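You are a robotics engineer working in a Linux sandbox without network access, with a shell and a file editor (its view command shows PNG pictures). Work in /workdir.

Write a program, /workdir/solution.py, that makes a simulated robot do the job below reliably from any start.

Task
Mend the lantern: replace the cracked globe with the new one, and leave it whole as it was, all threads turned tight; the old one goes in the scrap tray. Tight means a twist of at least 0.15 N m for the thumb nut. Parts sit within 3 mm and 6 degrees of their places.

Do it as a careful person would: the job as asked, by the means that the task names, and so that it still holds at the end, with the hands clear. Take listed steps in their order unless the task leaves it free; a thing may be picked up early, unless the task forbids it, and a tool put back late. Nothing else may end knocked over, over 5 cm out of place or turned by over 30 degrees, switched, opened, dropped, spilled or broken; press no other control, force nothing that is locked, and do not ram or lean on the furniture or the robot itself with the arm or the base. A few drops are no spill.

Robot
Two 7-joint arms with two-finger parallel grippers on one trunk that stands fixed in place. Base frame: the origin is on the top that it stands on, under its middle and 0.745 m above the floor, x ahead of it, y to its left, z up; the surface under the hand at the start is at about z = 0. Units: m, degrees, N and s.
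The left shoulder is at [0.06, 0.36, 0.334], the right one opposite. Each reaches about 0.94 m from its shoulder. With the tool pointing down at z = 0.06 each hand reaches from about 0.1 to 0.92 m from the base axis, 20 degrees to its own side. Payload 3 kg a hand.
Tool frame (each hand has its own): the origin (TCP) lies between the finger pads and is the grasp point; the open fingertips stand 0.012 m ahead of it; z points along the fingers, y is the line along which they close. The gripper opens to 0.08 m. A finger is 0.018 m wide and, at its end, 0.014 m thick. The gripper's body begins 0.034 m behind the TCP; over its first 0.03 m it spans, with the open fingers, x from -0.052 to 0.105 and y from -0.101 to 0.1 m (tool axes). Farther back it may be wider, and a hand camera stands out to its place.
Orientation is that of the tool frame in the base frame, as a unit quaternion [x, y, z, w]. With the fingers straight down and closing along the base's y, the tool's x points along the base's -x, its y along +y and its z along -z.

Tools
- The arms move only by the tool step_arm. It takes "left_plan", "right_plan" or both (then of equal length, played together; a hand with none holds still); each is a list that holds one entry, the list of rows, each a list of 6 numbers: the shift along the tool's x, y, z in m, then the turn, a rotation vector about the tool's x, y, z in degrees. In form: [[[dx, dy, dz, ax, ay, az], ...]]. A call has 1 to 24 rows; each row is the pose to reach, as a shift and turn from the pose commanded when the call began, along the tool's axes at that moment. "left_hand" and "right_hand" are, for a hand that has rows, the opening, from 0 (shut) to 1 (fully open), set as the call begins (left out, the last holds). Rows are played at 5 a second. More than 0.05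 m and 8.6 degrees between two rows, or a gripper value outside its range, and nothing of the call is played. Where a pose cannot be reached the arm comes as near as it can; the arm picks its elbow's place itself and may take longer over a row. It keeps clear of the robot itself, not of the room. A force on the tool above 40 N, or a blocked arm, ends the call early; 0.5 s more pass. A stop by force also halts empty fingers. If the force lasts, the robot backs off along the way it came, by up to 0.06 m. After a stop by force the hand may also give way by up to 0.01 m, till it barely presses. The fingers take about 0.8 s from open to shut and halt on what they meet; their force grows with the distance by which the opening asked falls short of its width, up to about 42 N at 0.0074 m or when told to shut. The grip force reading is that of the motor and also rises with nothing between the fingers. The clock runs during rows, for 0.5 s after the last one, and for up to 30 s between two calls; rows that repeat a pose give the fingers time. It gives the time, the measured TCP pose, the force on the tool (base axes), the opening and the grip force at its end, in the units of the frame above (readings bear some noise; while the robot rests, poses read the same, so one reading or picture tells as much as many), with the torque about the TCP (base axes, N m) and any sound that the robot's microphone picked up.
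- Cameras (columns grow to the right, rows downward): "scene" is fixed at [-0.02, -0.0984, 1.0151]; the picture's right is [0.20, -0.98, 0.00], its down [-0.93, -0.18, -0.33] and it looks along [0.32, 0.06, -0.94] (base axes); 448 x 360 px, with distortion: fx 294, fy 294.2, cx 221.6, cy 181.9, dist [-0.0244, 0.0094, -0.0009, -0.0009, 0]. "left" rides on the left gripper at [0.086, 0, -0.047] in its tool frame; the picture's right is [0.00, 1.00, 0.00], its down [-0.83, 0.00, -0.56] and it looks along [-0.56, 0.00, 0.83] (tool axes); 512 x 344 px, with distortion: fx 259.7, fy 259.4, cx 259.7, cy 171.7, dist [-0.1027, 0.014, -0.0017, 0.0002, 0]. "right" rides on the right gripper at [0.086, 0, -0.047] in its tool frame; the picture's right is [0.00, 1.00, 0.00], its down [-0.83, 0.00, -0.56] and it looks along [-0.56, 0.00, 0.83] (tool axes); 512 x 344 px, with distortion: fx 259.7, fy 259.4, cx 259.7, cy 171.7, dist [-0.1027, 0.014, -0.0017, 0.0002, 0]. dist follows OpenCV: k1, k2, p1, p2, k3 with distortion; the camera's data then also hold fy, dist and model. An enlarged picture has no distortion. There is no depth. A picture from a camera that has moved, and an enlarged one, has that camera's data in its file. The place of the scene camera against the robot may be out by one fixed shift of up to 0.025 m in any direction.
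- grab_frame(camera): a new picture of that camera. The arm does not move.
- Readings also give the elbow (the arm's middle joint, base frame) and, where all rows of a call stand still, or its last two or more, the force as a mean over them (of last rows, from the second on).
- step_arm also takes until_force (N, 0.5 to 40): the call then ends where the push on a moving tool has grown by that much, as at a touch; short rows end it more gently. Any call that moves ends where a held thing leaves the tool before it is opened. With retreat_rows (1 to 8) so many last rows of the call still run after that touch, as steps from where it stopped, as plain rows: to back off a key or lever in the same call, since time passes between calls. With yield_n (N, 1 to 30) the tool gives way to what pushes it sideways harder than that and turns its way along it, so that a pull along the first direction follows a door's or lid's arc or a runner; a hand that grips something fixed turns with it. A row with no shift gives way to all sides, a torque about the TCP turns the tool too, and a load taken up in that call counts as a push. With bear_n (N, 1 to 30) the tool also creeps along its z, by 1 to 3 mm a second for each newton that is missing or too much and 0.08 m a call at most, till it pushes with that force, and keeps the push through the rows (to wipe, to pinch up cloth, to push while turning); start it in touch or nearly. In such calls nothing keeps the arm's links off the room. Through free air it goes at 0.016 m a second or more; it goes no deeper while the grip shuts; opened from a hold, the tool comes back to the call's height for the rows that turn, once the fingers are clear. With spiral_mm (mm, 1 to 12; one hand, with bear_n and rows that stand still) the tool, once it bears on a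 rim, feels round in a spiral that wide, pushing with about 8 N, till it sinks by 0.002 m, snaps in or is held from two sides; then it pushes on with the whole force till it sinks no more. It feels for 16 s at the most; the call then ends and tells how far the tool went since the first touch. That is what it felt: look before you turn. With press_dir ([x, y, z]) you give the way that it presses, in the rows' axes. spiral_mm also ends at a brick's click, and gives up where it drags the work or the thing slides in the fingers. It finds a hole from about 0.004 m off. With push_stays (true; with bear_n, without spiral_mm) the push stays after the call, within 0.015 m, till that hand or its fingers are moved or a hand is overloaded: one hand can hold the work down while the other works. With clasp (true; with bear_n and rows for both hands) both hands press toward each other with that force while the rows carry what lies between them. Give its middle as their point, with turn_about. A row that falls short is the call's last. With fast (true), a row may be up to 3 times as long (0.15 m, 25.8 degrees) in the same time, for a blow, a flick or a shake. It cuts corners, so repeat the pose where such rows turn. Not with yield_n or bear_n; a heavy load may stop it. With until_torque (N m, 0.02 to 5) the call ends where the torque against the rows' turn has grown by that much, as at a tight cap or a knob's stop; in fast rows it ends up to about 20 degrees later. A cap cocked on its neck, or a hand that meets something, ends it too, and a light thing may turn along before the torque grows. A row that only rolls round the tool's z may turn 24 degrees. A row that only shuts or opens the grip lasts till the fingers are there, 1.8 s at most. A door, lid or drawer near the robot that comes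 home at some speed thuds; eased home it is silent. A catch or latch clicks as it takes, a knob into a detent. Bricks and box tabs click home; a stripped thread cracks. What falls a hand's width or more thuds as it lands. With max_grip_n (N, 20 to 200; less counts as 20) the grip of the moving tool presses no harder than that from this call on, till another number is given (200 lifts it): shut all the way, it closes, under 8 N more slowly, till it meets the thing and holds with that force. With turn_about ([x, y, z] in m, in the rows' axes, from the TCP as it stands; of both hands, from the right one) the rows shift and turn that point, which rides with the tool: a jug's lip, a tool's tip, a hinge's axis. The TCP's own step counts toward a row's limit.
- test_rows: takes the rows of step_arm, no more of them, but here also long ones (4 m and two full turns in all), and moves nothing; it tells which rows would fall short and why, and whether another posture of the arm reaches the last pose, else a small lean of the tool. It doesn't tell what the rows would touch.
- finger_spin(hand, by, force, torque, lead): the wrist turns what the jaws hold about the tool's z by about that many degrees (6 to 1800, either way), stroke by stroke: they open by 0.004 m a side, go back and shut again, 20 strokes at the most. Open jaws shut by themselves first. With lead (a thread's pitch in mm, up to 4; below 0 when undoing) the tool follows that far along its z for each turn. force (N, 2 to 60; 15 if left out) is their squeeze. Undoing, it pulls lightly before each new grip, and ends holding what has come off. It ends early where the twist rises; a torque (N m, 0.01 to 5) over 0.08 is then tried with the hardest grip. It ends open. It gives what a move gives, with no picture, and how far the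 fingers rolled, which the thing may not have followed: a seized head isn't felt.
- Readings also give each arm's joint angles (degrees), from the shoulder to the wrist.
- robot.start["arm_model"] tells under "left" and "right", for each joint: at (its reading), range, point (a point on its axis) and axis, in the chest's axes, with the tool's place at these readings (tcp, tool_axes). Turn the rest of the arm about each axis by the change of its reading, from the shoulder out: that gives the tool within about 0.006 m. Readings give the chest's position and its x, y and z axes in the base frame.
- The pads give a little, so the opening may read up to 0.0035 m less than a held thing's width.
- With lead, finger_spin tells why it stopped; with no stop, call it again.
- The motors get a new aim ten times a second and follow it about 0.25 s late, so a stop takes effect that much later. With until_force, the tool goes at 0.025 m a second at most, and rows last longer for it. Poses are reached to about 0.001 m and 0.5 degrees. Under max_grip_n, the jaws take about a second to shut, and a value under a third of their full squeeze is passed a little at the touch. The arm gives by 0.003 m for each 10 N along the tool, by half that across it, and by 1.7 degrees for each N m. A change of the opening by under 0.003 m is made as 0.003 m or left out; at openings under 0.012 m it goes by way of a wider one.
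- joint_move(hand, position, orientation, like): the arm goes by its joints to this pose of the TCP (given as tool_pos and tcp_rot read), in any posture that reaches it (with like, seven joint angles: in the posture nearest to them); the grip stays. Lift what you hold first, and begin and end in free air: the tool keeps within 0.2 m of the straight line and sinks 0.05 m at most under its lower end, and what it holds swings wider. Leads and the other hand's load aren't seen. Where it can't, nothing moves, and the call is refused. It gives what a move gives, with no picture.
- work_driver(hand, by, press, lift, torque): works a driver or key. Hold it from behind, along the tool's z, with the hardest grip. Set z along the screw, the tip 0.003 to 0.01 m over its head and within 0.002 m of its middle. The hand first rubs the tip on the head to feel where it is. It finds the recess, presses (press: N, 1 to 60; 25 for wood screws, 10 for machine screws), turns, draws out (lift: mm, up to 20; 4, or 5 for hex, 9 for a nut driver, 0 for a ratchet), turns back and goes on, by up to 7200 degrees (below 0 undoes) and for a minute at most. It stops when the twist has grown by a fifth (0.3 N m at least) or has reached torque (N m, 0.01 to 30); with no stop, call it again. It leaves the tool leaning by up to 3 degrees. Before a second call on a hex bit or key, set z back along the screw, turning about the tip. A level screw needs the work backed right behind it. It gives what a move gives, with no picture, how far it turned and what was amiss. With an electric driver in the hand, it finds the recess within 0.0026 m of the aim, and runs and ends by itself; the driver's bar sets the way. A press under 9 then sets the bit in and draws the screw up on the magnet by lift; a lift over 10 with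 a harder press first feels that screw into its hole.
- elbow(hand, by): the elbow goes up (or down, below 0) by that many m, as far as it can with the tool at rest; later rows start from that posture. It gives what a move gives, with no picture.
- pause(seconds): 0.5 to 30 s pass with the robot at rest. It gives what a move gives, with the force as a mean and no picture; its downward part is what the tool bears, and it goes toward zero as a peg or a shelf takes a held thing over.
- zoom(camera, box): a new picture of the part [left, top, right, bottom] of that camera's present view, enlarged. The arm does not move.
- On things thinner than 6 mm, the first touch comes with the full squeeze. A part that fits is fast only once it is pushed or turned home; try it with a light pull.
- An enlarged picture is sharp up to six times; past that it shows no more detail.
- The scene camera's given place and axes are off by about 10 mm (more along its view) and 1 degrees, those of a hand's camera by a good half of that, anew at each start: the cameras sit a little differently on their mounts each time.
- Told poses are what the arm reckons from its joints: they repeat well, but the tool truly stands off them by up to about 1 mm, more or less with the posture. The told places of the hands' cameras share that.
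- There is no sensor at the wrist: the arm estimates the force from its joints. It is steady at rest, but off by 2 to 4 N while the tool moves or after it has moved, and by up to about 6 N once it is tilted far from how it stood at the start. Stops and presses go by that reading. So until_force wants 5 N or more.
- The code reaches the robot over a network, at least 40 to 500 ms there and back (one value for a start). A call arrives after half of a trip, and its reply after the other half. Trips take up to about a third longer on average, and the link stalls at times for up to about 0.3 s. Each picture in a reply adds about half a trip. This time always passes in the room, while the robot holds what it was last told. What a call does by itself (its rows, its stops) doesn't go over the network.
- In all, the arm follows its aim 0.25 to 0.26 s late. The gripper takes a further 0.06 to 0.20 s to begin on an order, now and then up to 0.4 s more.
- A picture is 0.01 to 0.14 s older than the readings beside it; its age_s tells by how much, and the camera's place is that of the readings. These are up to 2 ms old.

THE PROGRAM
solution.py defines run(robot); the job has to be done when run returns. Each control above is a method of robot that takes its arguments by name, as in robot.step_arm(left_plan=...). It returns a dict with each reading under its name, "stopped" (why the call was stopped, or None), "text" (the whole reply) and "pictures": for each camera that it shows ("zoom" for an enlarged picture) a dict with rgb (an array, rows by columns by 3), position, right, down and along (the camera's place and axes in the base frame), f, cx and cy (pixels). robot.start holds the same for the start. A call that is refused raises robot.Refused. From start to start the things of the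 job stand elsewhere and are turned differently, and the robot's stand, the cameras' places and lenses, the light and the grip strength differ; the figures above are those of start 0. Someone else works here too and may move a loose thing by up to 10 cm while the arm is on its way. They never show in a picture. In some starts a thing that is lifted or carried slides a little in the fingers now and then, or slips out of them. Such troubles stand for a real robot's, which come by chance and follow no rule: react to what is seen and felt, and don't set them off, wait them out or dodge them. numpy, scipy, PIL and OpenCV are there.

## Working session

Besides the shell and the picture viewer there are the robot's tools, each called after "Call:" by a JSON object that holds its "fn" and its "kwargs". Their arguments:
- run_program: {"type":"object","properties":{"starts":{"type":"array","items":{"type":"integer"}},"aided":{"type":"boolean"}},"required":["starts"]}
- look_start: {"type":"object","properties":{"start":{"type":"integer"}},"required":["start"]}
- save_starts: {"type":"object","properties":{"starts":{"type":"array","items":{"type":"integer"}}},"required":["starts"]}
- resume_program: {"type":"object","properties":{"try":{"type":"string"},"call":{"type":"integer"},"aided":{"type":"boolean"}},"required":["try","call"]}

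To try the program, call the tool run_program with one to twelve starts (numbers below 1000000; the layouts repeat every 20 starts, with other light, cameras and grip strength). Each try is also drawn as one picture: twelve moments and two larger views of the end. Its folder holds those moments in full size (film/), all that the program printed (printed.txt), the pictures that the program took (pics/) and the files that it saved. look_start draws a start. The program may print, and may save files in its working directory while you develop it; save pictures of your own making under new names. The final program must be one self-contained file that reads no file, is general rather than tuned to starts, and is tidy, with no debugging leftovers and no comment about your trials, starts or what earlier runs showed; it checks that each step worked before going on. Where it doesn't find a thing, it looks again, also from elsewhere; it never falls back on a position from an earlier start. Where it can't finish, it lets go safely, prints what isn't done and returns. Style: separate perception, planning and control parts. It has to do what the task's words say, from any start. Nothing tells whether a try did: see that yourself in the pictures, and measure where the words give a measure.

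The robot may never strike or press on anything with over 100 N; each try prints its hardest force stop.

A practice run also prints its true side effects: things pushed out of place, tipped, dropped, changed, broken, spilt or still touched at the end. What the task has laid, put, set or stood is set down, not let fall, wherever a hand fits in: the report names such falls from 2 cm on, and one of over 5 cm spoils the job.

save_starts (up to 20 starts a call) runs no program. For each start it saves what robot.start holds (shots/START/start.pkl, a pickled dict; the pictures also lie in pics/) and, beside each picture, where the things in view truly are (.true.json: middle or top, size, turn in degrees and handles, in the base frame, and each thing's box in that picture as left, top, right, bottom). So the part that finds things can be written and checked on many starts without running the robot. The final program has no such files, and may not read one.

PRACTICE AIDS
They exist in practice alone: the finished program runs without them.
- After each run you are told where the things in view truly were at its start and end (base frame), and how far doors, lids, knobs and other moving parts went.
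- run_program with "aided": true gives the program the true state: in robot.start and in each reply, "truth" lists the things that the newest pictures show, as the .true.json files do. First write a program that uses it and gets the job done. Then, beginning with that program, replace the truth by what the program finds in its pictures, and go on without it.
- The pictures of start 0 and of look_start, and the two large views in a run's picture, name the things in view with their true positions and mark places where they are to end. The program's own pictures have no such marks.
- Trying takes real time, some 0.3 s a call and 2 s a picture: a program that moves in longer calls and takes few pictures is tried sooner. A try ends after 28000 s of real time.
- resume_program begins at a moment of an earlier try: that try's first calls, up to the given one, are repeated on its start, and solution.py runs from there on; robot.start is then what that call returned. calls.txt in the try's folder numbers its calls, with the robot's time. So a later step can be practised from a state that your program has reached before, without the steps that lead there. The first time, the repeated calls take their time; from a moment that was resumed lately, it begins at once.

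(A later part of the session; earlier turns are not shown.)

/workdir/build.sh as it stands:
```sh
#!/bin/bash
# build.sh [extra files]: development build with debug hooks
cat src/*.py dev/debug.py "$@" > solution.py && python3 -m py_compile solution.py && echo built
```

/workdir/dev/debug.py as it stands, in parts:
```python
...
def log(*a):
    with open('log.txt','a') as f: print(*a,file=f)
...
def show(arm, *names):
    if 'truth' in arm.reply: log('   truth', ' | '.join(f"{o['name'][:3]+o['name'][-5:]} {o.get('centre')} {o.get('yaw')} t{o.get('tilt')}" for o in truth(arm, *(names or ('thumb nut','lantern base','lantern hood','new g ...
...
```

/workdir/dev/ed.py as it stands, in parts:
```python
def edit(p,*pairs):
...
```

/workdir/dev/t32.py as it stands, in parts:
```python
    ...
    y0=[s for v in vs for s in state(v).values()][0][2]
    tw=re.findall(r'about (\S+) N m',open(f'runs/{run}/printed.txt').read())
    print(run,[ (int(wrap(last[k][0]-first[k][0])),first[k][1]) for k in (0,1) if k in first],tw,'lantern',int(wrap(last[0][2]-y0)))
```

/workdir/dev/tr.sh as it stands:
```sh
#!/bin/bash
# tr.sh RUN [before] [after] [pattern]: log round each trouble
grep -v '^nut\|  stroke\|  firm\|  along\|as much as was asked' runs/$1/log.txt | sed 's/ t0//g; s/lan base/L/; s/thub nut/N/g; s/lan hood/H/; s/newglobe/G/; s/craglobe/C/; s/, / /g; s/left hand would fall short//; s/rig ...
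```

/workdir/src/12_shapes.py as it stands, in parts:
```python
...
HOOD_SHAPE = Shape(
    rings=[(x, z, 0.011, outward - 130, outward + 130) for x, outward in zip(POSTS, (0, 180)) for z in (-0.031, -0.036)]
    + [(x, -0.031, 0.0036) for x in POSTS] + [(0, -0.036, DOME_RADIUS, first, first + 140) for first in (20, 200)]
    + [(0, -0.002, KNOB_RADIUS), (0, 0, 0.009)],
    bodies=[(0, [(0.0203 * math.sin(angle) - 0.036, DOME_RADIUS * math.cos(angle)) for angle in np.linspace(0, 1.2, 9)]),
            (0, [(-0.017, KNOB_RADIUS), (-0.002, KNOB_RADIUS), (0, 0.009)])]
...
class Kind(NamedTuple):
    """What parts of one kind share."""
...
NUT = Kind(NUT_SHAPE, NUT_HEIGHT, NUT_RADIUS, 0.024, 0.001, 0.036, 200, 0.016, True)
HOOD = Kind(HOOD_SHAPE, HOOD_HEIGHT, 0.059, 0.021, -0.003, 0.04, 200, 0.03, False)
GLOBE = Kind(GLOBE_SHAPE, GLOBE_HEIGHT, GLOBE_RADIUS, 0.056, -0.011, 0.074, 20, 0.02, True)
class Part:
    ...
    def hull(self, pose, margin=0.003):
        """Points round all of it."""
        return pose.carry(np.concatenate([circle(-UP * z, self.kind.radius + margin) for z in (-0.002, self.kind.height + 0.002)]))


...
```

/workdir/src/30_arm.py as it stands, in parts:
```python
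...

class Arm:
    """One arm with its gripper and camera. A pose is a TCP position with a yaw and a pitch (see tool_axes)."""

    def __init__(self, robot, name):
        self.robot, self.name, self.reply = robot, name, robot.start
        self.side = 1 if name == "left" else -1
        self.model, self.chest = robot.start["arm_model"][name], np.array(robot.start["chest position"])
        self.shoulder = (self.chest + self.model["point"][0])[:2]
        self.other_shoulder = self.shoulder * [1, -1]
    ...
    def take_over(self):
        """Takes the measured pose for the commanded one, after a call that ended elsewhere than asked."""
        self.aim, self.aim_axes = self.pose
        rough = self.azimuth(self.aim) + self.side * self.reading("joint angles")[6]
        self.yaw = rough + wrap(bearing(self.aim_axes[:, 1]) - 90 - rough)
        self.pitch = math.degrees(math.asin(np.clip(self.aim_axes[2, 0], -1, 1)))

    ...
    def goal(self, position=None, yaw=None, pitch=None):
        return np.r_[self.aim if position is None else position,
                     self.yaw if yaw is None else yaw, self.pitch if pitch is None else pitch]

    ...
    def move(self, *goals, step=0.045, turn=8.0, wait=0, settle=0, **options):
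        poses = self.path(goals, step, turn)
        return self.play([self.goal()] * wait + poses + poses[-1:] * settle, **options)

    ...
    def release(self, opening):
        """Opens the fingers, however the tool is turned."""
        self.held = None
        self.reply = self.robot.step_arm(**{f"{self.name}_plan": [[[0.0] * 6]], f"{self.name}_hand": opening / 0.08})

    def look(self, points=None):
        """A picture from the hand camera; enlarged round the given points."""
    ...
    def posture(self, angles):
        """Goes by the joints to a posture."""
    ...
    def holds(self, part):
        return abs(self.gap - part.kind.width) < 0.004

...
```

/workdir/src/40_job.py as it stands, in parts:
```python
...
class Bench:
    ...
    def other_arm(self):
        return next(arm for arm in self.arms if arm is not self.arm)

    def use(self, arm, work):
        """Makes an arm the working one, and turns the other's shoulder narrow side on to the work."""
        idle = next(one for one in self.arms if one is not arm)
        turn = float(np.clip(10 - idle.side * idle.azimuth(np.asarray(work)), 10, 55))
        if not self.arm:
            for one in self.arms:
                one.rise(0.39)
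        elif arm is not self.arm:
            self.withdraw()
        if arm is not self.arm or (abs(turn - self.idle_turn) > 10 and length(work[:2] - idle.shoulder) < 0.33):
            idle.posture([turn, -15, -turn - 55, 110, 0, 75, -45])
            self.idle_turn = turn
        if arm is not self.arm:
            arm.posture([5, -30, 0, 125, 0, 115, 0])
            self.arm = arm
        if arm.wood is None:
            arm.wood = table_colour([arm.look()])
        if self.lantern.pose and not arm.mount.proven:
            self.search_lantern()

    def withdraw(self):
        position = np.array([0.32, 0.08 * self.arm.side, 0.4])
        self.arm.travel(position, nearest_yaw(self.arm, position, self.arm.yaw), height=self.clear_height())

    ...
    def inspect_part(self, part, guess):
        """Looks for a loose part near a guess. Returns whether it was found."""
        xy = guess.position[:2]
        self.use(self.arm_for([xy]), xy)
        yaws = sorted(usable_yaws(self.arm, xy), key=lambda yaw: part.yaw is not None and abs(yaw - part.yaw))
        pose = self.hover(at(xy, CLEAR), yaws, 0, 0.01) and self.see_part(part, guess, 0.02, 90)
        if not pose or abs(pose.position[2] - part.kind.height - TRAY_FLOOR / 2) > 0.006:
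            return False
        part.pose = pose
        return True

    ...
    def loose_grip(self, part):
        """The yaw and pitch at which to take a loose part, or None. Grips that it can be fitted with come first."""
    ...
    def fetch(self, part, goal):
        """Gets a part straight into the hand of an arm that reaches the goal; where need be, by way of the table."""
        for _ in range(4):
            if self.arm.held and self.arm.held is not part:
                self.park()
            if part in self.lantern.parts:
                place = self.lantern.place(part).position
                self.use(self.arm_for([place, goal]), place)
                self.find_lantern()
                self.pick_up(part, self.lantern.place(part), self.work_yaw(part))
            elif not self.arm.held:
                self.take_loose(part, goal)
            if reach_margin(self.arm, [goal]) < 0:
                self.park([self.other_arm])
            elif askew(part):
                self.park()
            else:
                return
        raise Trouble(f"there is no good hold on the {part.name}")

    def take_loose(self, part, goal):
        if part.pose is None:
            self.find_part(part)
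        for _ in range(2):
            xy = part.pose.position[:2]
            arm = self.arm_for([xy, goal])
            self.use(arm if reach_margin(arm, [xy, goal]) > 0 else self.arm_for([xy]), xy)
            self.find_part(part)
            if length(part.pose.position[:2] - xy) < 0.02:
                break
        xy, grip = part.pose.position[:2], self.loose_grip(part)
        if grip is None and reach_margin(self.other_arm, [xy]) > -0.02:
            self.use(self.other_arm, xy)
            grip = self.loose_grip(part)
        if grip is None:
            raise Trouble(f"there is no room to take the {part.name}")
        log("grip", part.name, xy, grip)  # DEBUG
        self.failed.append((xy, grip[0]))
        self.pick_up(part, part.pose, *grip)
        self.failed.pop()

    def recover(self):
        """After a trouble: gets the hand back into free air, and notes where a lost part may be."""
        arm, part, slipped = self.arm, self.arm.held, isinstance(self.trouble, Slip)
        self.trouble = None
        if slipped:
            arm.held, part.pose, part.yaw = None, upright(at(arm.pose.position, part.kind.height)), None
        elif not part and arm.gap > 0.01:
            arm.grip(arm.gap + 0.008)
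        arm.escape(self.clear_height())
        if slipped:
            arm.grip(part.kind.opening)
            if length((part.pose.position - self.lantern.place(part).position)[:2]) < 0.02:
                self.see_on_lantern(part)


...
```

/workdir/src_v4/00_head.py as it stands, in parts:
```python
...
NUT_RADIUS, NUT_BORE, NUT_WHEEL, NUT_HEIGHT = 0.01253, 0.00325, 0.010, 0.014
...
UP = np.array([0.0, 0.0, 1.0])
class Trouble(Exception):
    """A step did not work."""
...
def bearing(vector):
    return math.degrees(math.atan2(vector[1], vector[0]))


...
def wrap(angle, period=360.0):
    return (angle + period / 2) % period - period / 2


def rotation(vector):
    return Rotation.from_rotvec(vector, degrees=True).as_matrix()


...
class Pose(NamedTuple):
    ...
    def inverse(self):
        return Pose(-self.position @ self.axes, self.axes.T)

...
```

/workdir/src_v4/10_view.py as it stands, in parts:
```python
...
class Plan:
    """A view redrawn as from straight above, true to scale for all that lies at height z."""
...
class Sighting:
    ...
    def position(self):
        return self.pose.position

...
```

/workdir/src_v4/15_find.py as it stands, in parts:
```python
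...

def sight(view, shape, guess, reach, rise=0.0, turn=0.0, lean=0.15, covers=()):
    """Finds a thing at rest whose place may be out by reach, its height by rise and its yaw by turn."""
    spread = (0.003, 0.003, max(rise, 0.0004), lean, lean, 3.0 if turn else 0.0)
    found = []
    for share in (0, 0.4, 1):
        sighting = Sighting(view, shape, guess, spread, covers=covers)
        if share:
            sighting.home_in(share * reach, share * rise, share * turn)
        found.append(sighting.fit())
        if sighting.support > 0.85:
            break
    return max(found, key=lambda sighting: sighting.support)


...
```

```bash
cd /workdir && cp -r src src_v5 && python3 - <<'E'
from dev.ed import edit
edit('src/12_shapes.py',
("""HOOD = Kind(HOOD_SHAPE""","""UPTURNED_NUT = NUT._replace(height=NUT_WHEEL, grip=0.0045)    # its top is then the face that the boss stands on
HOOD = Kind(HOOD_SHAPE"""))
edit('src/15_find.py',
("""def sight(view, shape""",'''def shows_boss(view, top):
    """Whether a loose nut lies upside down: its top is plain, but the other face has a boss round the bore."""
    plan = Plan(view, top, top[2], 0.014, 0.00025)
    light, radius = np.log(plan.rgb[..., :2] + 12), np.linalg.norm(plan.points - top, axis=-1)
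    detail = np.abs(cv2.GaussianBlur(light, (0, 0), 1.5) - cv2.GaussianBlur(light, (0, 0), 3.0)).mean(-1)
    log("boss", np.percentile(detail[(radius > 0.0055) & (radius < 0.0098)], 95))  # DEBUG
    return np.percentile(detail[(radius > 0.0055) & (radius < 0.0098)], 95) > 0.025


def sight(view, shape'''))
edit('src/30_arm.py',
("""class Arm:""","""# Postures, as joint angles.
READY = [5, -30, 0, 125, 0, 115, 0]             # fingers down, in front of the shoulder
OFFERING = [20, -20, -2, 143, 100, 74, -35]     # fingers toward the other hand, one over the other
ACCEPTING = [24, -23, -9, 143, 91, 72, 59]      # fingers toward the other hand, side by side


class Arm:"""))
edit('src/40_job.py',
("arm.posture([5, -30, 0, 125, 0, 115, 0])","arm.posture(READY)"),
("""        if not pose or abs(pose.position[2] - part.kind.height""","""        if pose and part in self.nuts and part.yaw is None:     # it has fallen
            part.kind = UPTURNED_NUT if shows_boss(self.arm.look(part.hull(pose, 0.02)), pose.position) else NUT
        if not pose or abs(pose.position[2] - part.kind.height"""),
("""                self.take_loose(part, goal)
""","""                self.take_loose(part, goal)
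            if part.kind is UPTURNED_NUT:
                self.turn_over(part)
"""),
("""        xy, grip = part.pose.position[:2], self.loose_grip(part)
""","""        if part.kind is UPTURNED_NUT and not self.other_arm.mount.proven:
            self.use(self.other_arm, self.lantern.pose.position)
        xy, grip = part.pose.position[:2], self.loose_grip(part)
"""),
("""    def recover(self):""",'''    def turn_over(self, nut):
        """Hands an upturned nut to the other hand, which takes it from the far side and so has it the right way up."""
        giver, taker = self.arm, self.other_arm
        self.withdraw()
        for arm, angles in ((giver, READY), (taker, READY), (taker, ACCEPTING), (giver, OFFERING)):
            arm.posture(angles)
        pose, way = giver.pose @ nut.in_hand @ Pose(-UP * NUT_WHEEL, rotation([180, 0, 0])), giver.pose.axes[:, 2]
        yaw = taker.yaw + wrap(bearing(way) - taker.yaw)
        far, near, there = (taker.goal(pose.position + way * off, yaw, 90) for off in (0.1, 0.025, NUT.grip))
        taken = (giver.holds(nut) and not taker.move(far, near, step=0.02, settle=1, opening=NUT.opening)
                 and not taker.move(there, step=0.0025, settle=1, until_force=12)
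                 and not taker.grip(0.0, max_grip_n=NUT.squeeze) and taker.holds(nut))
        log("hand over", taken, taker.gap, taker.force, (taker.pose.inverse() @ pose).position); show(taker, "thumb nut")  # DEBUG
        (giver if taken else taker).release(NUT.opening)
        in_hand = taker.pose.inverse() @ pose
        taker.move(far, step=0.01)
        for arm in (taker, giver):
            arm.posture(READY)
        if not taken:
            raise Trouble("the other hand did not get the nut")
        nut.kind, nut.in_hand, taker.held = NUT, in_hand, nut
        self.use(taker, self.lantern.pose.position)

    def recover(self):'''))
E
python3 dev/embed.py 042_start406 7; sed -n 486,492p runs/042_start406/calls.txt | cut -c1-200; dev/tr.sh 042_start406 8 6 | head -60; grep STEP runs/042_start406/log.txt
```

```text
resume 042_start406 466
486 842.2 s step_arm
487 843.9 s step_arm
488 845.2 s step_arm
489 845.4 s test_rows
490 846.7 s step_arm
491 847.1 s zoom
492 849.9 s step_arm
STEP 7 screw on the first nut 801.2 real 929
   truth L [0.311 -0.006 0.071] -42.0 | G [0.311 -0.005 0.09] 153.0 | H [0.311 -0.005 0.143] 138.0 | N [0.447 -0.335 0.007] -9.0 | N [0.446 0.417 0.007] 169.0 | C [0.333 -0.212 0.042] -120.0
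  #114 [814] thumb nut sup 0.87 [446.6 415.9  13.4] yaw -29.9 tilt 0.0 
grip thumb nut [0.4466 0.4159] (np.float64(-30.0) 0.0)
  #115 [831] thumb nut sup 0.89 [446.  415.8  13.9] yaw -29.9 tilt 0.1 
pull thumb nut [-0.5 -0.5 -2.3] 0.0237
pull thumb nut [-0.6 -0.7 -2.8] 0.0237
  ~[842.2] l [0.4461 0.4158 0.1439] yaw -30 err [  0.1  -0.  -56.1] F [1.1 -0.2 -2.5] Tz 0.03 gap 0.0 q7 -35.8 stopped in row 4 (left hand): the held thing left the tool; the commanded pose is now the measured one 
TROUBLE the thumb nut slipped out of the fingers 842.2 
   truth L [0.311 -0.006 0.071] -42.0 | G [0.311 -0.005 0.09] 153.0 | H [0.311 -0.005 0.143] 138.0 | N [0.447 -0.335 0.007] -9.0 | N [0.472 0.373 0.007] -114.0 t180 | C [0.333 -0.212 0.042] -120.0
  #116 [847] thumb nut sup 0.35 [445.2 422.4  17.7] yaw 0.0 tilt 0.0 
   scores [0.94 0.92 0.45 0.42 0.31]
  #120 [860] thumb nut sup 0.83 [472.3 372.1   9.3] yaw -0.0 tilt 0.0 
   over the stand [   0.325    -0.2607    0.2    -120.        0.    ] 0.008
   over the stand [   0.325    -0.2607    0.2    -120.        0.    ] 0.008
  #121 [867] thumb nut sup 0.39 [ 338.8 -232.    19.3] yaw 0.0 tilt 0.0 
TROUBLE the thumb nut was not found 867.2 
   truth L [0.311 -0.006 0.071] -42.0 | G [0.311 -0.005 0.09] 153.0 | H [0.311 -0.005 0.143] 138.0 | N [0.447 -0.335 0.007] -9.0 | N [0.472 0.373 0.007] -114.0 t180 | C [0.333 -0.212 0.042] -120.0
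  #122 [875] thumb nut sup 0.39 [448.4 396.9  21.2] yaw -0.0 tilt 0.0 
   scores [0.95 0.92 0.53 0.48]
  #126 [888] thumb nut sup 0.82 [472.1 372.2   9.5] yaw -0.0 tilt 0.0 
   over the stand [   0.321    -0.2607    0.2    -120.        0.    ] 0.008
   over the stand [   0.321    -0.2607    0.2    -120.        0.    ] 0.008
  #127 [894] thumb nut sup 0.36 [ 318.9 -247.7   13.2] yaw -0.0 tilt 0.0 
TROUBLE the thumb nut was not found 894.0 
   truth L [0.311 -0.006 0.071] -42.0 | G [0.311 -0.005 0.09] 153.0 | H [0.311 -0.005 0.143] 138.0 | N [0.447 -0.335 0.007] -9.0 | N [0.472 0.373 0.007] -114.0 t180 | C [0.333 -0.212 0.042] -120.0
  #128 [902] thumb nut sup 0.37 [448.  392.1  14.6] yaw -0.0 tilt 0.0 
   scores [0.95 0.92 0.48 0.45]
  #132 [915] thumb nut sup 0.81 [471.9 372.6   9.5] yaw -0.0 tilt 0.0 
   over the stand [   0.333    -0.2727    0.2    -120.        0.    ] 0.005656854249492381
   over the stand [   0.333    -0.2727    0.2    -120.        0.    ] 0.005656854249492381
  #133 [921] thumb nut sup 0.36 [ 344.7 -259.5   13. ] yaw -0.0 tilt 0.0 
TROUBLE the thumb nut was not found 920.6 
   truth L [0.311 -0.006 0.071] -42.0 | G [0.311 -0.005 0.09] 153.0 | H [0.311 -0.005 0.143] 138.0 | N [0.447 -0.335 0.007] -9.0 | N [0.472 0.373 0.007] -114.0 t180 | C [0.333 -0.212 0.042] -120.0
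  #134 [928] thumb nut sup 0.33 [449.3 391.4  12.1] yaw 0.0 tilt 0.0 
   scores [0.95 0.93 0.48 0.45 0.37]
  #138 [941] thumb nut sup 0.79 [472.  372.3   9.5] yaw -0.0 tilt 0.0 
   over the stand [   0.329    -0.2607    0.2    -120.        0.    ] 0.008
   over the stand [   0.329    -0.2607    0.2    -120.        0.    ] 0.008
  #139 [947] thumb nut sup 0.40 [ 334.  -251.9   14.2] yaw 0.0 tilt 0.0 
TROUBLE the thumb nut was not found 947.0 
   truth L [0.311 -0.006 0.071] -42.0 | G [0.311 -0.005 0.09] 153.0 | H [0.311 -0.005 0.143] 138.0 | N [0.447 -0.335 0.007] -9.0 | N [0.472 0.373 0.007] -114.0 t180 | C [0.333 -0.212 0.042] -120.0
  #140 [954] thumb nut sup 0.38 [446.8 412.7  14.6] yaw -0.0 tilt 0.0 
   scores [0.96 0.95 0.51 0.45]
  #144 [967] thumb nut sup 0.81 [472.  372.5   9.4] yaw -0.0 tilt 0.0 
   over the stand [   0.325    -0.2607    0.2    -120.        0.    ] 0.008
   over the stand [   0.325    -0.2607    0.2    -120.        0.    ] 0.008
  #145 [973] thumb nut sup 0.37 [ 330.  -251.7   15.1] yaw -0.0 tilt 0.0 
TROUBLE the thumb nut was not found 973.2 
   truth L [0.311 -0.006 0.071] -42.0 | G [0.311 -0.005 0.09] 153.0 | H [0.311 -0.005 0.143] 138.0 | N [0.447 -0.335 0.007] -9.0 | N [0.472 0.373 0.007] -114.0 t180 | C [0.333 -0.212 0.042] -120.0
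STEP 1 take off the first nut 29.5 real 36
STEP 2 take off the second nut 293.4 real 356
STEP 3 take off the hood 543.3 real 677
STEP 4 put the cracked globe in the scrap tray 590.6 real 724
STEP 5 put in the new globe 648.9 real 783
STEP 6 put on the hood 739.7 real 869
STEP 7 screw on the first nut 801.2 real 929
```

```bash
cd /workdir && python3 - <<'E'
from dev.ed import edit
edit('src/15_find.py',
("""    log("boss", np.percentile(detail[(radius > 0.0055) & (radius < 0.0098)], 95))  # DEBUG
    return np.percentile(detail[(radius > 0.0055) & (radius < 0.0098)], 95) > 0.025
""","""    ring = plan.seen & (radius > 0.0055) & (radius < 0.0098)
    log("boss", np.percentile(detail[ring], 95))  # DEBUG
    return np.mean(detail[ring] > 0.025) > 0.05
"""))
E
cat > dev/e15.py <<'E'

_resumed=resumed
def resumed(robot):
    job=_resumed(robot)
    for a in job.arms: a.take_over()
    job.nuts[0].yaw=None
    return job
E
./build.sh dev/state.py dev/e15.py
```

```text
built
```

Call:
{"fn": "resume_program", "kwargs": {"try": "042_start406", "call": 488, "aided": true}}

```text
start 406: the program ran to its end; ended at 848 s after 12 calls; force stops 0; side effects: none; picture: runs/045_start406/film.png
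truly, at the start (base frame, m): lantern base middle [0.31, -0.005, 0.071], turned -47.0 degrees; new globe middle [0.225, 0.221, 0.042], turned 135.0 degrees; lantern hood middle [0.31, -0.005, 0.143], turned -47.0 degrees; thumb nut middle [0.278, 0.03, 0.139], turned -47.0 degrees; thumb nut middle [0.343, -0.04, 0.139], turned -47.0 degrees; cracked globe middle [0.31, -0.005, 0.09], turned -47.0 degrees; scrap tray top [0.336, -0.206, 0.004], turned -99.0 degrees; leaflet middle [0.575, 0.03, 0.133], turned -90.0 degrees; scrap tray middle [0.336, -0.206, 0.015], turned -99.0 degrees; blue pyjama shorts middle [0.846, -0.001, 0.034], its own corners (two of the hem, then the upper outer ends) [[0.892, -0.011, 0.001], [0.883, 0.118, 0.001], [0.779, 0.117, 0.006], [0.753, -0.031, 0.002]], the middle of its top edge [0.826, 0.075, 0.001], 18% lying open; parts tray middle [0.327, 0.242, 0.008], turned -90.0 degrees
truly, at the end (base frame, m): lantern base middle [0.311, -0.006, 0.071], turned -42.0 degrees; new globe middle [0.311, -0.005, 0.09], turned 153.0 degrees; lantern hood middle [0.311, -0.005, 0.143], turned 138.0 degrees; thumb nut middle [0.447, -0.335, 0.007], turned -9.0 degrees; thumb nut middle [0.472, 0.373, 0.007], turned -114.0 degrees; cracked globe middle [0.333, -0.212, 0.042], turned -120.0 degrees; parts tray middle [0.327, 0.242, 0.008], turned -90.0 degrees; leaflet middle [0.575, 0.03, 0.133], turned -90.0 degrees; folded grey shorts middle [0.853, 0.371, 0.008], turned 89.0 degrees; folded red shorts middle [0.846, 0.357, 0.024], turned 91.0 degrees
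Trouble: row 1 steps farther than a row can; nothing moved
Trouble: row 1 steps farther than a row can; nothing moved
Trouble: row 1 steps farther than a row can; nothing moved
Trouble: row 1 steps farther than a row can; nothing moved
Trouble: row 1 steps farther than a row can; nothing moved
Trouble: row 1 steps farther than a row can; nothing moved
Trouble: row 1 steps farther than a row can; nothing moved
Trouble: row 1 steps farther than a row can; nothing moved
Trouble: row 1 steps farther than a row can; nothing moved
Trouble: row 1 steps farther than a row can; nothing moved
Not done: screw on the first nut; screw on the second nut; tighten the second nut; tighten the first nut; take the hands away
```

```bash
cd /workdir && cat runs/045_start406/log.txt | cut -c1-250 | head -40; tail -14 runs/045_start406/calls.txt
```

```text
STEP 7 screw on the first nut 845.2 real 1093
   truth lan base [0.311, -0.006, 0.071] -42.0 t0 | newglobe [0.311, -0.005, 0.09] 153.0 t0 | lan hood [0.311, -0.005, 0.143] 138.0 t0 | thub nut [0.447, -0.335, 0.007] -9.0 t0 | thub nut [0.472, 0.373, 0.007] -114.0 t180 | craglobe [0.333, -0.212, 0
TROUBLE row 1 steps farther than a row can; nothing moved 845.2 Traceback (most recent call last):
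  File "solution.py", line 1790, in attempt
    step()
    ~~~~^^
  File "solution.py", line 1777, in <lambda>
    ("screw on the first nut", lambda: self.put_on_nut(first)),
                                       ~~~~~~~~~~~~~~~^^^^^^^
  File "solution.py", line 1753, in put_on_nut
    self.fit(nut)
    ~~~~~~~~^^^^^
  File "solution.py", line 1733, in fit
    self.fetch(part, self.lantern.place(part).position)
    ~~~~~~~~~~^^^^^^^^^^^^^^^^^^^^^^^^^^^^^^^^^^^^^^^^^
  File "solution.py", line 1423, in fetch
    self.take_loose(part, goal)
    ~~~~~~~~~~~~~~~^^^^^^^^^^^^
  File "solution.py", line 1440, in take_loose
    self.use(arm if reach_margin(arm, [xy, goal]) > 0 else self.arm_for([xy]), xy)
    ~~~~~~~~^^^^^^^^^^^^^^^^^^^^^^^^^^^^^^^^^^^^^^^^^^^^^^^^^^^^^^^^^^^^^^^^^^^^^^
  File "solution.py", line 1076, in use
    self.withdraw()
    ~~~~~~~~~~~~~^^
  File "solution.py", line 1090, in withdraw
    self.arm.travel(position, nearest_yaw(self.arm, position, self.arm.yaw), height=self.clear_height())
    ~~~~~~~~~~~~~~~^^^^^^^^^^^^^^^^^^^^^^^^^^^^^^^^^^^^^^^^^^^^^^^^^^^^^^^^^^^^^^^^^^^^^^^^^^^^^^^^^^^^^
  File "solution.py", line 996, in travel
    self.go(*self.route(position, yaw, pitch, height), settle=1, **options)
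    ~~~~~~~^^^^^^^^^^^^^^^^^^^^^^^^^^^^^^^^^^^^^^^^^^^^^^^^^^^^^^^^^^^^^^^^
  File "solution.py", line 968, in go
    stop = self.move(*goals, **options)
  File "solution.py", line 917, in move
    return self.play([self.goal()] * wait + poses + poses[-1:] * settle, **options)
           ~~~~~~~~~^^^^^^^^^^^^^^^^^^^^^^^^^^^^^^^^^^^^^^^^^^^^^^^^^^^^^^^^^^^^^^^
  File "solution.py", line 901, in play
    self.reply = self.robot.step_arm(**{f"{self.name}_plan": [self.rows(part)]}, **options)
                 ~~~~~~~~~~~~~~~~~~~^^^^^^^^^^^^^^^^^^^^^^^^^^^^^^^^^^^^^^^^^^^^^^^^^^^^^^^
    return self._answer()
477 827.3 s step_arm
478 830.8 s step_arm
479 831.0 s zoom
480 832.4 s step_arm
481 835.8 s step_arm
482 837.2 s step_arm
483 838.5 s step_arm
484 839.6 s step_arm
485 840.7 s step_arm
486 842.2 s step_arm
487 843.9 s step_arm
488 845.2 s step_arm
489 845.4 s grab_frame
490 845.8 s grab_frame
```

```bash
cd /workdir && cat > dev/e15.py <<'E'

_resumed=resumed
def resumed(robot):
    job=_resumed(robot)
    for a in job.arms: a.take_over()
    job.nuts[0].yaw=None; job.arm=job.arms[0]; job.idle_turn=55
    return job
E
./build.sh dev/state.py dev/e15.py
```

```text
built
```

Call:
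{"fn": "resume_program", "kwargs": {"try": "042_start406", "call": 488, "aided": true}}

```text
start 406: the program ran to its end; ended at 1569 s after 487 calls; force stops 0; side effects: none; picture: runs/046_start406/film.png
truly, at the start (base frame, m): lantern base middle [0.31, -0.005, 0.071], turned -47.0 degrees; new globe middle [0.225, 0.221, 0.042], turned 135.0 degrees; lantern hood middle [0.31, -0.005, 0.143], turned -47.0 degrees; thumb nut middle [0.278, 0.03, 0.139], turned -47.0 degrees; thumb nut middle [0.343, -0.04, 0.139], turned -47.0 degrees; cracked globe middle [0.31, -0.005, 0.09], turned -47.0 degrees; scrap tray top [0.336, -0.206, 0.004], turned -99.0 degrees; leaflet middle [0.575, 0.03, 0.133], turned -90.0 degrees; scrap tray middle [0.336, -0.206, 0.015], turned -99.0 degrees; blue pyjama shorts middle [0.846, -0.001, 0.034], its own corners (two of the hem, then the upper outer ends) [[0.892, -0.011, 0.001], [0.883, 0.118, 0.001], [0.779, 0.117, 0.006], [0.753, -0.031, 0.002]], the middle of its top edge [0.826, 0.075, 0.001], 18% lying open; parts tray middle [0.327, 0.242, 0.008], turned -90.0 degrees
truly, at the end (base frame, m): lantern base middle [0.315, 0.0, 0.071], turned -50.0 degrees; new globe middle [0.315, -0.001, 0.09], turned 145.0 degrees; lantern hood middle [0.315, -0.001, 0.143], turned 130.0 degrees; thumb nut middle [0.285, 0.037, 0.139], turned 106.0 degrees; thumb nut middle [0.346, -0.037, 0.139], turned -137.0 degrees; cracked globe middle [0.333, -0.212, 0.042], turned -120.0 degrees; scrap tray top [0.336, -0.206, 0.004], turned -99.0 degrees; scrap tray middle [0.336, -0.206, 0.015], turned -99.0 degrees; leaflet middle [0.575, 0.03, 0.133], turned -90.0 degrees
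A nut is tight, at about 0.45 N m.
A nut is tight, at about 0.33 N m.
The lantern is mended.
```

```bash
cd /workdir; dev/tr.sh 046_start406 8 26 "hand over" | cut -c1-200; grep -n "^boss\|^twist\|STEP" runs/046_start406/log.txt; python3 dev/t32.py 'runs/046*'
```

```text
  #5 [860] thumb nut sup 0.79 [471.8 372.9   9.2] yaw -29.9 tilt 0.0 
boss 0.057881635
  #7 [862] thumb nut sup 0.81 [472.1 372.5   9.4] yaw -29.9 tilt 0.0 
boss 0.056802932
grip thumb nut [0.4721 0.3725] (np.float64(-90.0) 0.0)
  #9 [881] thumb nut sup 0.80 [471.4 372.8  10. ] yaw -29.9 tilt 0.1 
pull thumb nut [-0.6  1.1 -1.9] 0.0239
pull thumb nut [-1.3  2.3 -2.8] 0.0239
hand over True 0.0239 [-1.5  0.9 -0.4] [ 0.0008 -0.0004  0.0011]
   truth N [0.447 -0.335 0.007] -9.0 | N [0.455 0.044 0.47] 1.0 t90
  #10 [936] lantern sup 0.70 [311.4  -6.2  -0.4] yaw -41.3 tilt 0.0 
  #11 [945] held thumb nut sup 0.99 [348.6 -39.5 167.3] yaw 169.1 tilt 0.6 in hand [2.5 0.  1.5] pitch -0.1 gap 0.0239
  #11 [945] lantern sup 0.76 [311.8  -6.8   0.1] yaw -41.2 tilt 0.1 
  #12 [954] held thumb nut sup 0.99 [347.8 -38.4 151.9] yaw 169.1 tilt 0.6 in hand [2.2 0.1 1.8] pitch 0.1 gap 0.0239
down thumb nut True -0.2 [ 0.9 -0.3 -0.1]
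  #13 [958] thumb nut sup 0.84 [347.7 -38.6 152.2] yaw -41.2 tilt 0.1 
  #14 [961] lantern sup 0.76 [311.4  -6.2  -0.4] yaw -41.5 tilt 0.0 
  #24 [1022] lantern sup 0.83 [314.8  -6.8  -0.3] yaw -42.2 tilt 0.1 
  #34 [1080] lantern sup 0.79 [318.   -7.1  -0.3] yaw -43.7 tilt 0.0 
STEP 8 screw on the second nut 1121.2 real 423
   truth L [0.319 -0.007 0.071] -44.0 | G [0.319 -0.007 0.09] 151.0 | H [0.319 -0.007 0.143] 136.0 | N [0.447 -0.335 0.007] -9.0 | N [0.354 -0.04 0.139] -7.0 | C [0.333 -0.212 0.042] -120.0
  #42 [1131] thumb nut sup 0.76 [ 447.  -335.7   13.2] yaw 149.8 tilt 0.0 
grip thumb nut [ 0.447  -0.3357] (np.float64(0.0) 0.0)
  #43 [1149] thumb nut sup 0.90 [ 446.6 -335.1   13.6] yaw 149.8 tilt 0.1 
pull thumb nut [-0.2 -0.7 -2.4] 0.0237
pull thumb nut [ 0.8 -0.3 -2.1] 0.0237
  #44 [1164] lantern sup 0.72 [319.3  -7.   -0.3] yaw -43.5 tilt 0.1 
  #45 [1173] held thumb nut sup 0.96 [284.   25.8 167.7] yaw -73.4 tilt 0.5 in hand [-0.5  0.1  1.6] pitch 0.4 gap 0.0237
  #45 [1173] lantern sup 0.80 [320.1  -6.6  -0.4] yaw -43.0 tilt 0.0 
  #46 [1182] held thumb nut sup 0.73 [284.3  26.5 151.1] yaw -73.4 tilt 0.6 in hand [-0.9  0.1  1.9] pitch 1.1 gap 0.0237
down thumb nut True -0.5 [-0.5 -0.1  0.5]
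  #47 [1186] thumb nut sup 0.87 [284.6  26.1 152. ] yaw -43.0 tilt 0.1 
  #48 [1189] lantern sup 0.78 [319.4  -7.2  -0.7] yaw -43.4 tilt 0.1 
  #58 [1260] lantern sup 0.80 [318.9  -5.7  -0.4] yaw -44.9 tilt 0.0 
  #68 [1320] lantern sup 0.82 [316.7  -5.4  -0.4] yaw -45.1 tilt 0.0 
1:STEP 7 screw on the first nut 845.2 real 2
6:boss 0.057881635
8:boss 0.056802932
74:STEP 8 screw on the second nut 1121.2 real 423
140:STEP 9 tighten the second nut 1360.2 real 809
176:twist -0.16317023079849946 0.06 0.00013333333333333323
211:twist -0.08521999307941996 0.06749999999999996 0.0
221:twist -0.34250713585666404 0.4475 0.0
223:STEP 10 tighten the first nut 1457.4 real 1033
259:twist 0.3336530032394194 0.023749999999999993 0.00013333333333333323
294:twist 0.4166951151302669 0.09499999999999999 0.0
323:twist 4.865838742194342 0.33 0.0
325:STEP 11 take the hands away 1565.6 real 1266
```

View /workdir/runs/046_start406/film.png

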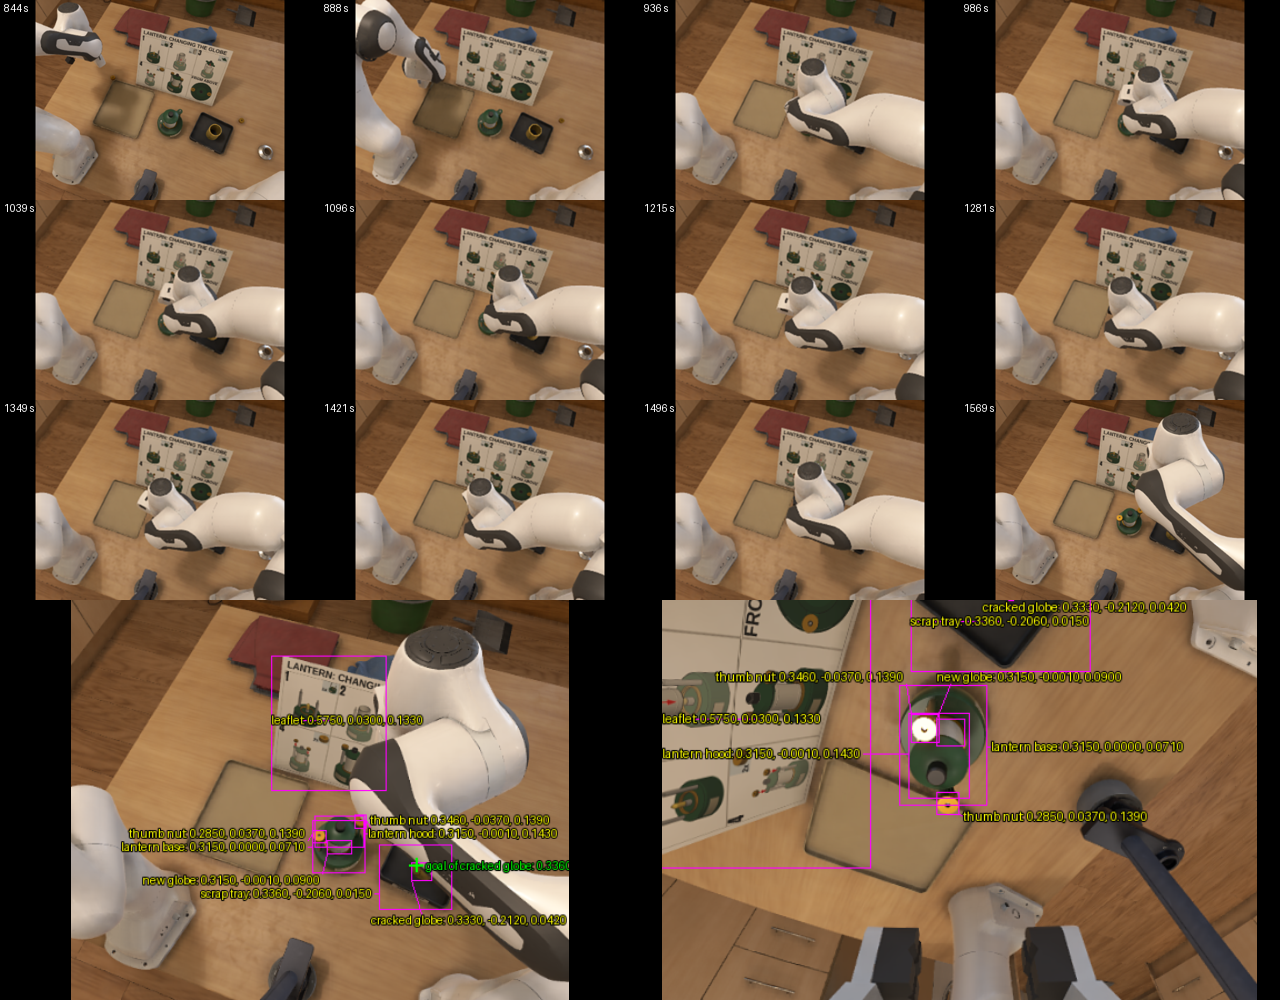

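```bash
cd /workdir && cp -r src src_v6; for f in runs/0*/printed.txt; do grep -H "slipped" $f; done | sed 's/printed.txt//' ; for f in runs/0*/log.txt; do grep -H "left the tool" $f | cut -c1-140; done; dev/tr.sh 039_start308 2>/dev/null | head -5; cat runs/039_start308/printed.txt
```

```text
runs/017_start110/:Trouble: the new globe slipped out of the fingers
runs/019_start100/:Trouble: the new globe slipped out of the fingers
runs/024_start105/:Trouble: the thumb nut slipped out of the fingers
runs/024_start132/:Trouble: the hood slipped out of the fingers
runs/027_start131/:Trouble: the cracked globe slipped out of the fingers
runs/027_start131/:Trouble: the hood slipped out of the fingers
runs/039_start303/:Trouble: the new globe slipped out of the fingers
runs/039_start304/:Trouble: the thumb nut slipped out of the fingers
runs/039_start307/:Trouble: the thumb nut slipped out of the fingers
runs/039_start308/:Trouble: the cracked globe slipped out of the fingers
runs/039_start312/:Trouble: the cracked globe slipped out of the fingers
runs/040_start408/:Trouble: the thumb nut slipped out of the fingers
runs/040_start411/:Trouble: the hood slipped out of the fingers
runs/040_start417/:Trouble: the thumb nut slipped out of the fingers
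runs/042_start406/:Trouble: the thumb nut slipped out of the fingers
runs/017_start110/log.txt:  ~[613.8] l [0.3303 0.1124 0.0932] yaw -90 err [ 0.3  0.1 -0. ] F [-0.3, -0.3, -0.9] Tz -0.02 gap 0.0476 q7 -41.8
runs/017_start110/log.txt:TROUBLE the left arm was stopped: stopped in row 2 (left hand): the held thing left the tool; the commanded pose i
runs/019_start100/log.txt:  ~[641.8] l [0.334  0.1431 0.1769] yaw 60 err [ -1.1  -0.7 -49.9] F [-1.1, -0.8, 0.1] Tz -0.12 gap 0.0362 q7 80.5
runs/024_start105/log.txt:  ~[477.2] l [ 0.4618 -0.2723  0.1006] yaw -90 err [-0.2 -0.4 74. ] F [-0.2, 0.6, 1.3] Tz 0.27 gap 0.0 q7 -23.0 st
runs/024_start132/log.txt:  ~[564.8] l [ 0.194  -0.1012  0.2012] yaw -202 err [-0.3  0.4  0.2] F [-0.4, 0.7, 0.8] Tz 0.15 gap 0.0 q7 -127.5 
runs/027_start131/log.txt:  ~[519.2] l [0.2644 0.0806 0.226 ] yaw -118 err [ 0.  -0.3 -0.9] F [0.2, -0.6, -1.5] Tz -0.02 gap 0.0413 q7 -85.5
runs/027_start131/log.txt:  ~[632.2] l [ 0.4294 -0.2884  0.0633] yaw -113 err [0.1 0.4 1. ] F [0.1, -0.3, -1.1] Tz -0.03 gap 0.0 q7 -35.0 st
runs/042_start406/log.txt:  ~[842.2] l [0.4461 0.4158 0.1439] yaw -30 err [  0.1  -0.  -56.1] F [1.1, -0.2, -2.5] Tz 0.03 gap 0.0 q7 -35.8 s
Trouble: the cracked globe slipped out of the fingers
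Trouble: the cracked globe was not found
Trouble: the cracked globe was not found
Trouble: the cracked globe was not found
Trouble: the cracked globe was not found
Trouble: the cracked globe was not found
Not done: put the cracked globe in the scrap tray; put in the new globe; put on the hood; screw on the first nut; screw on the second nut; tighten the second nut; tighten the first nut; take the hands away
```

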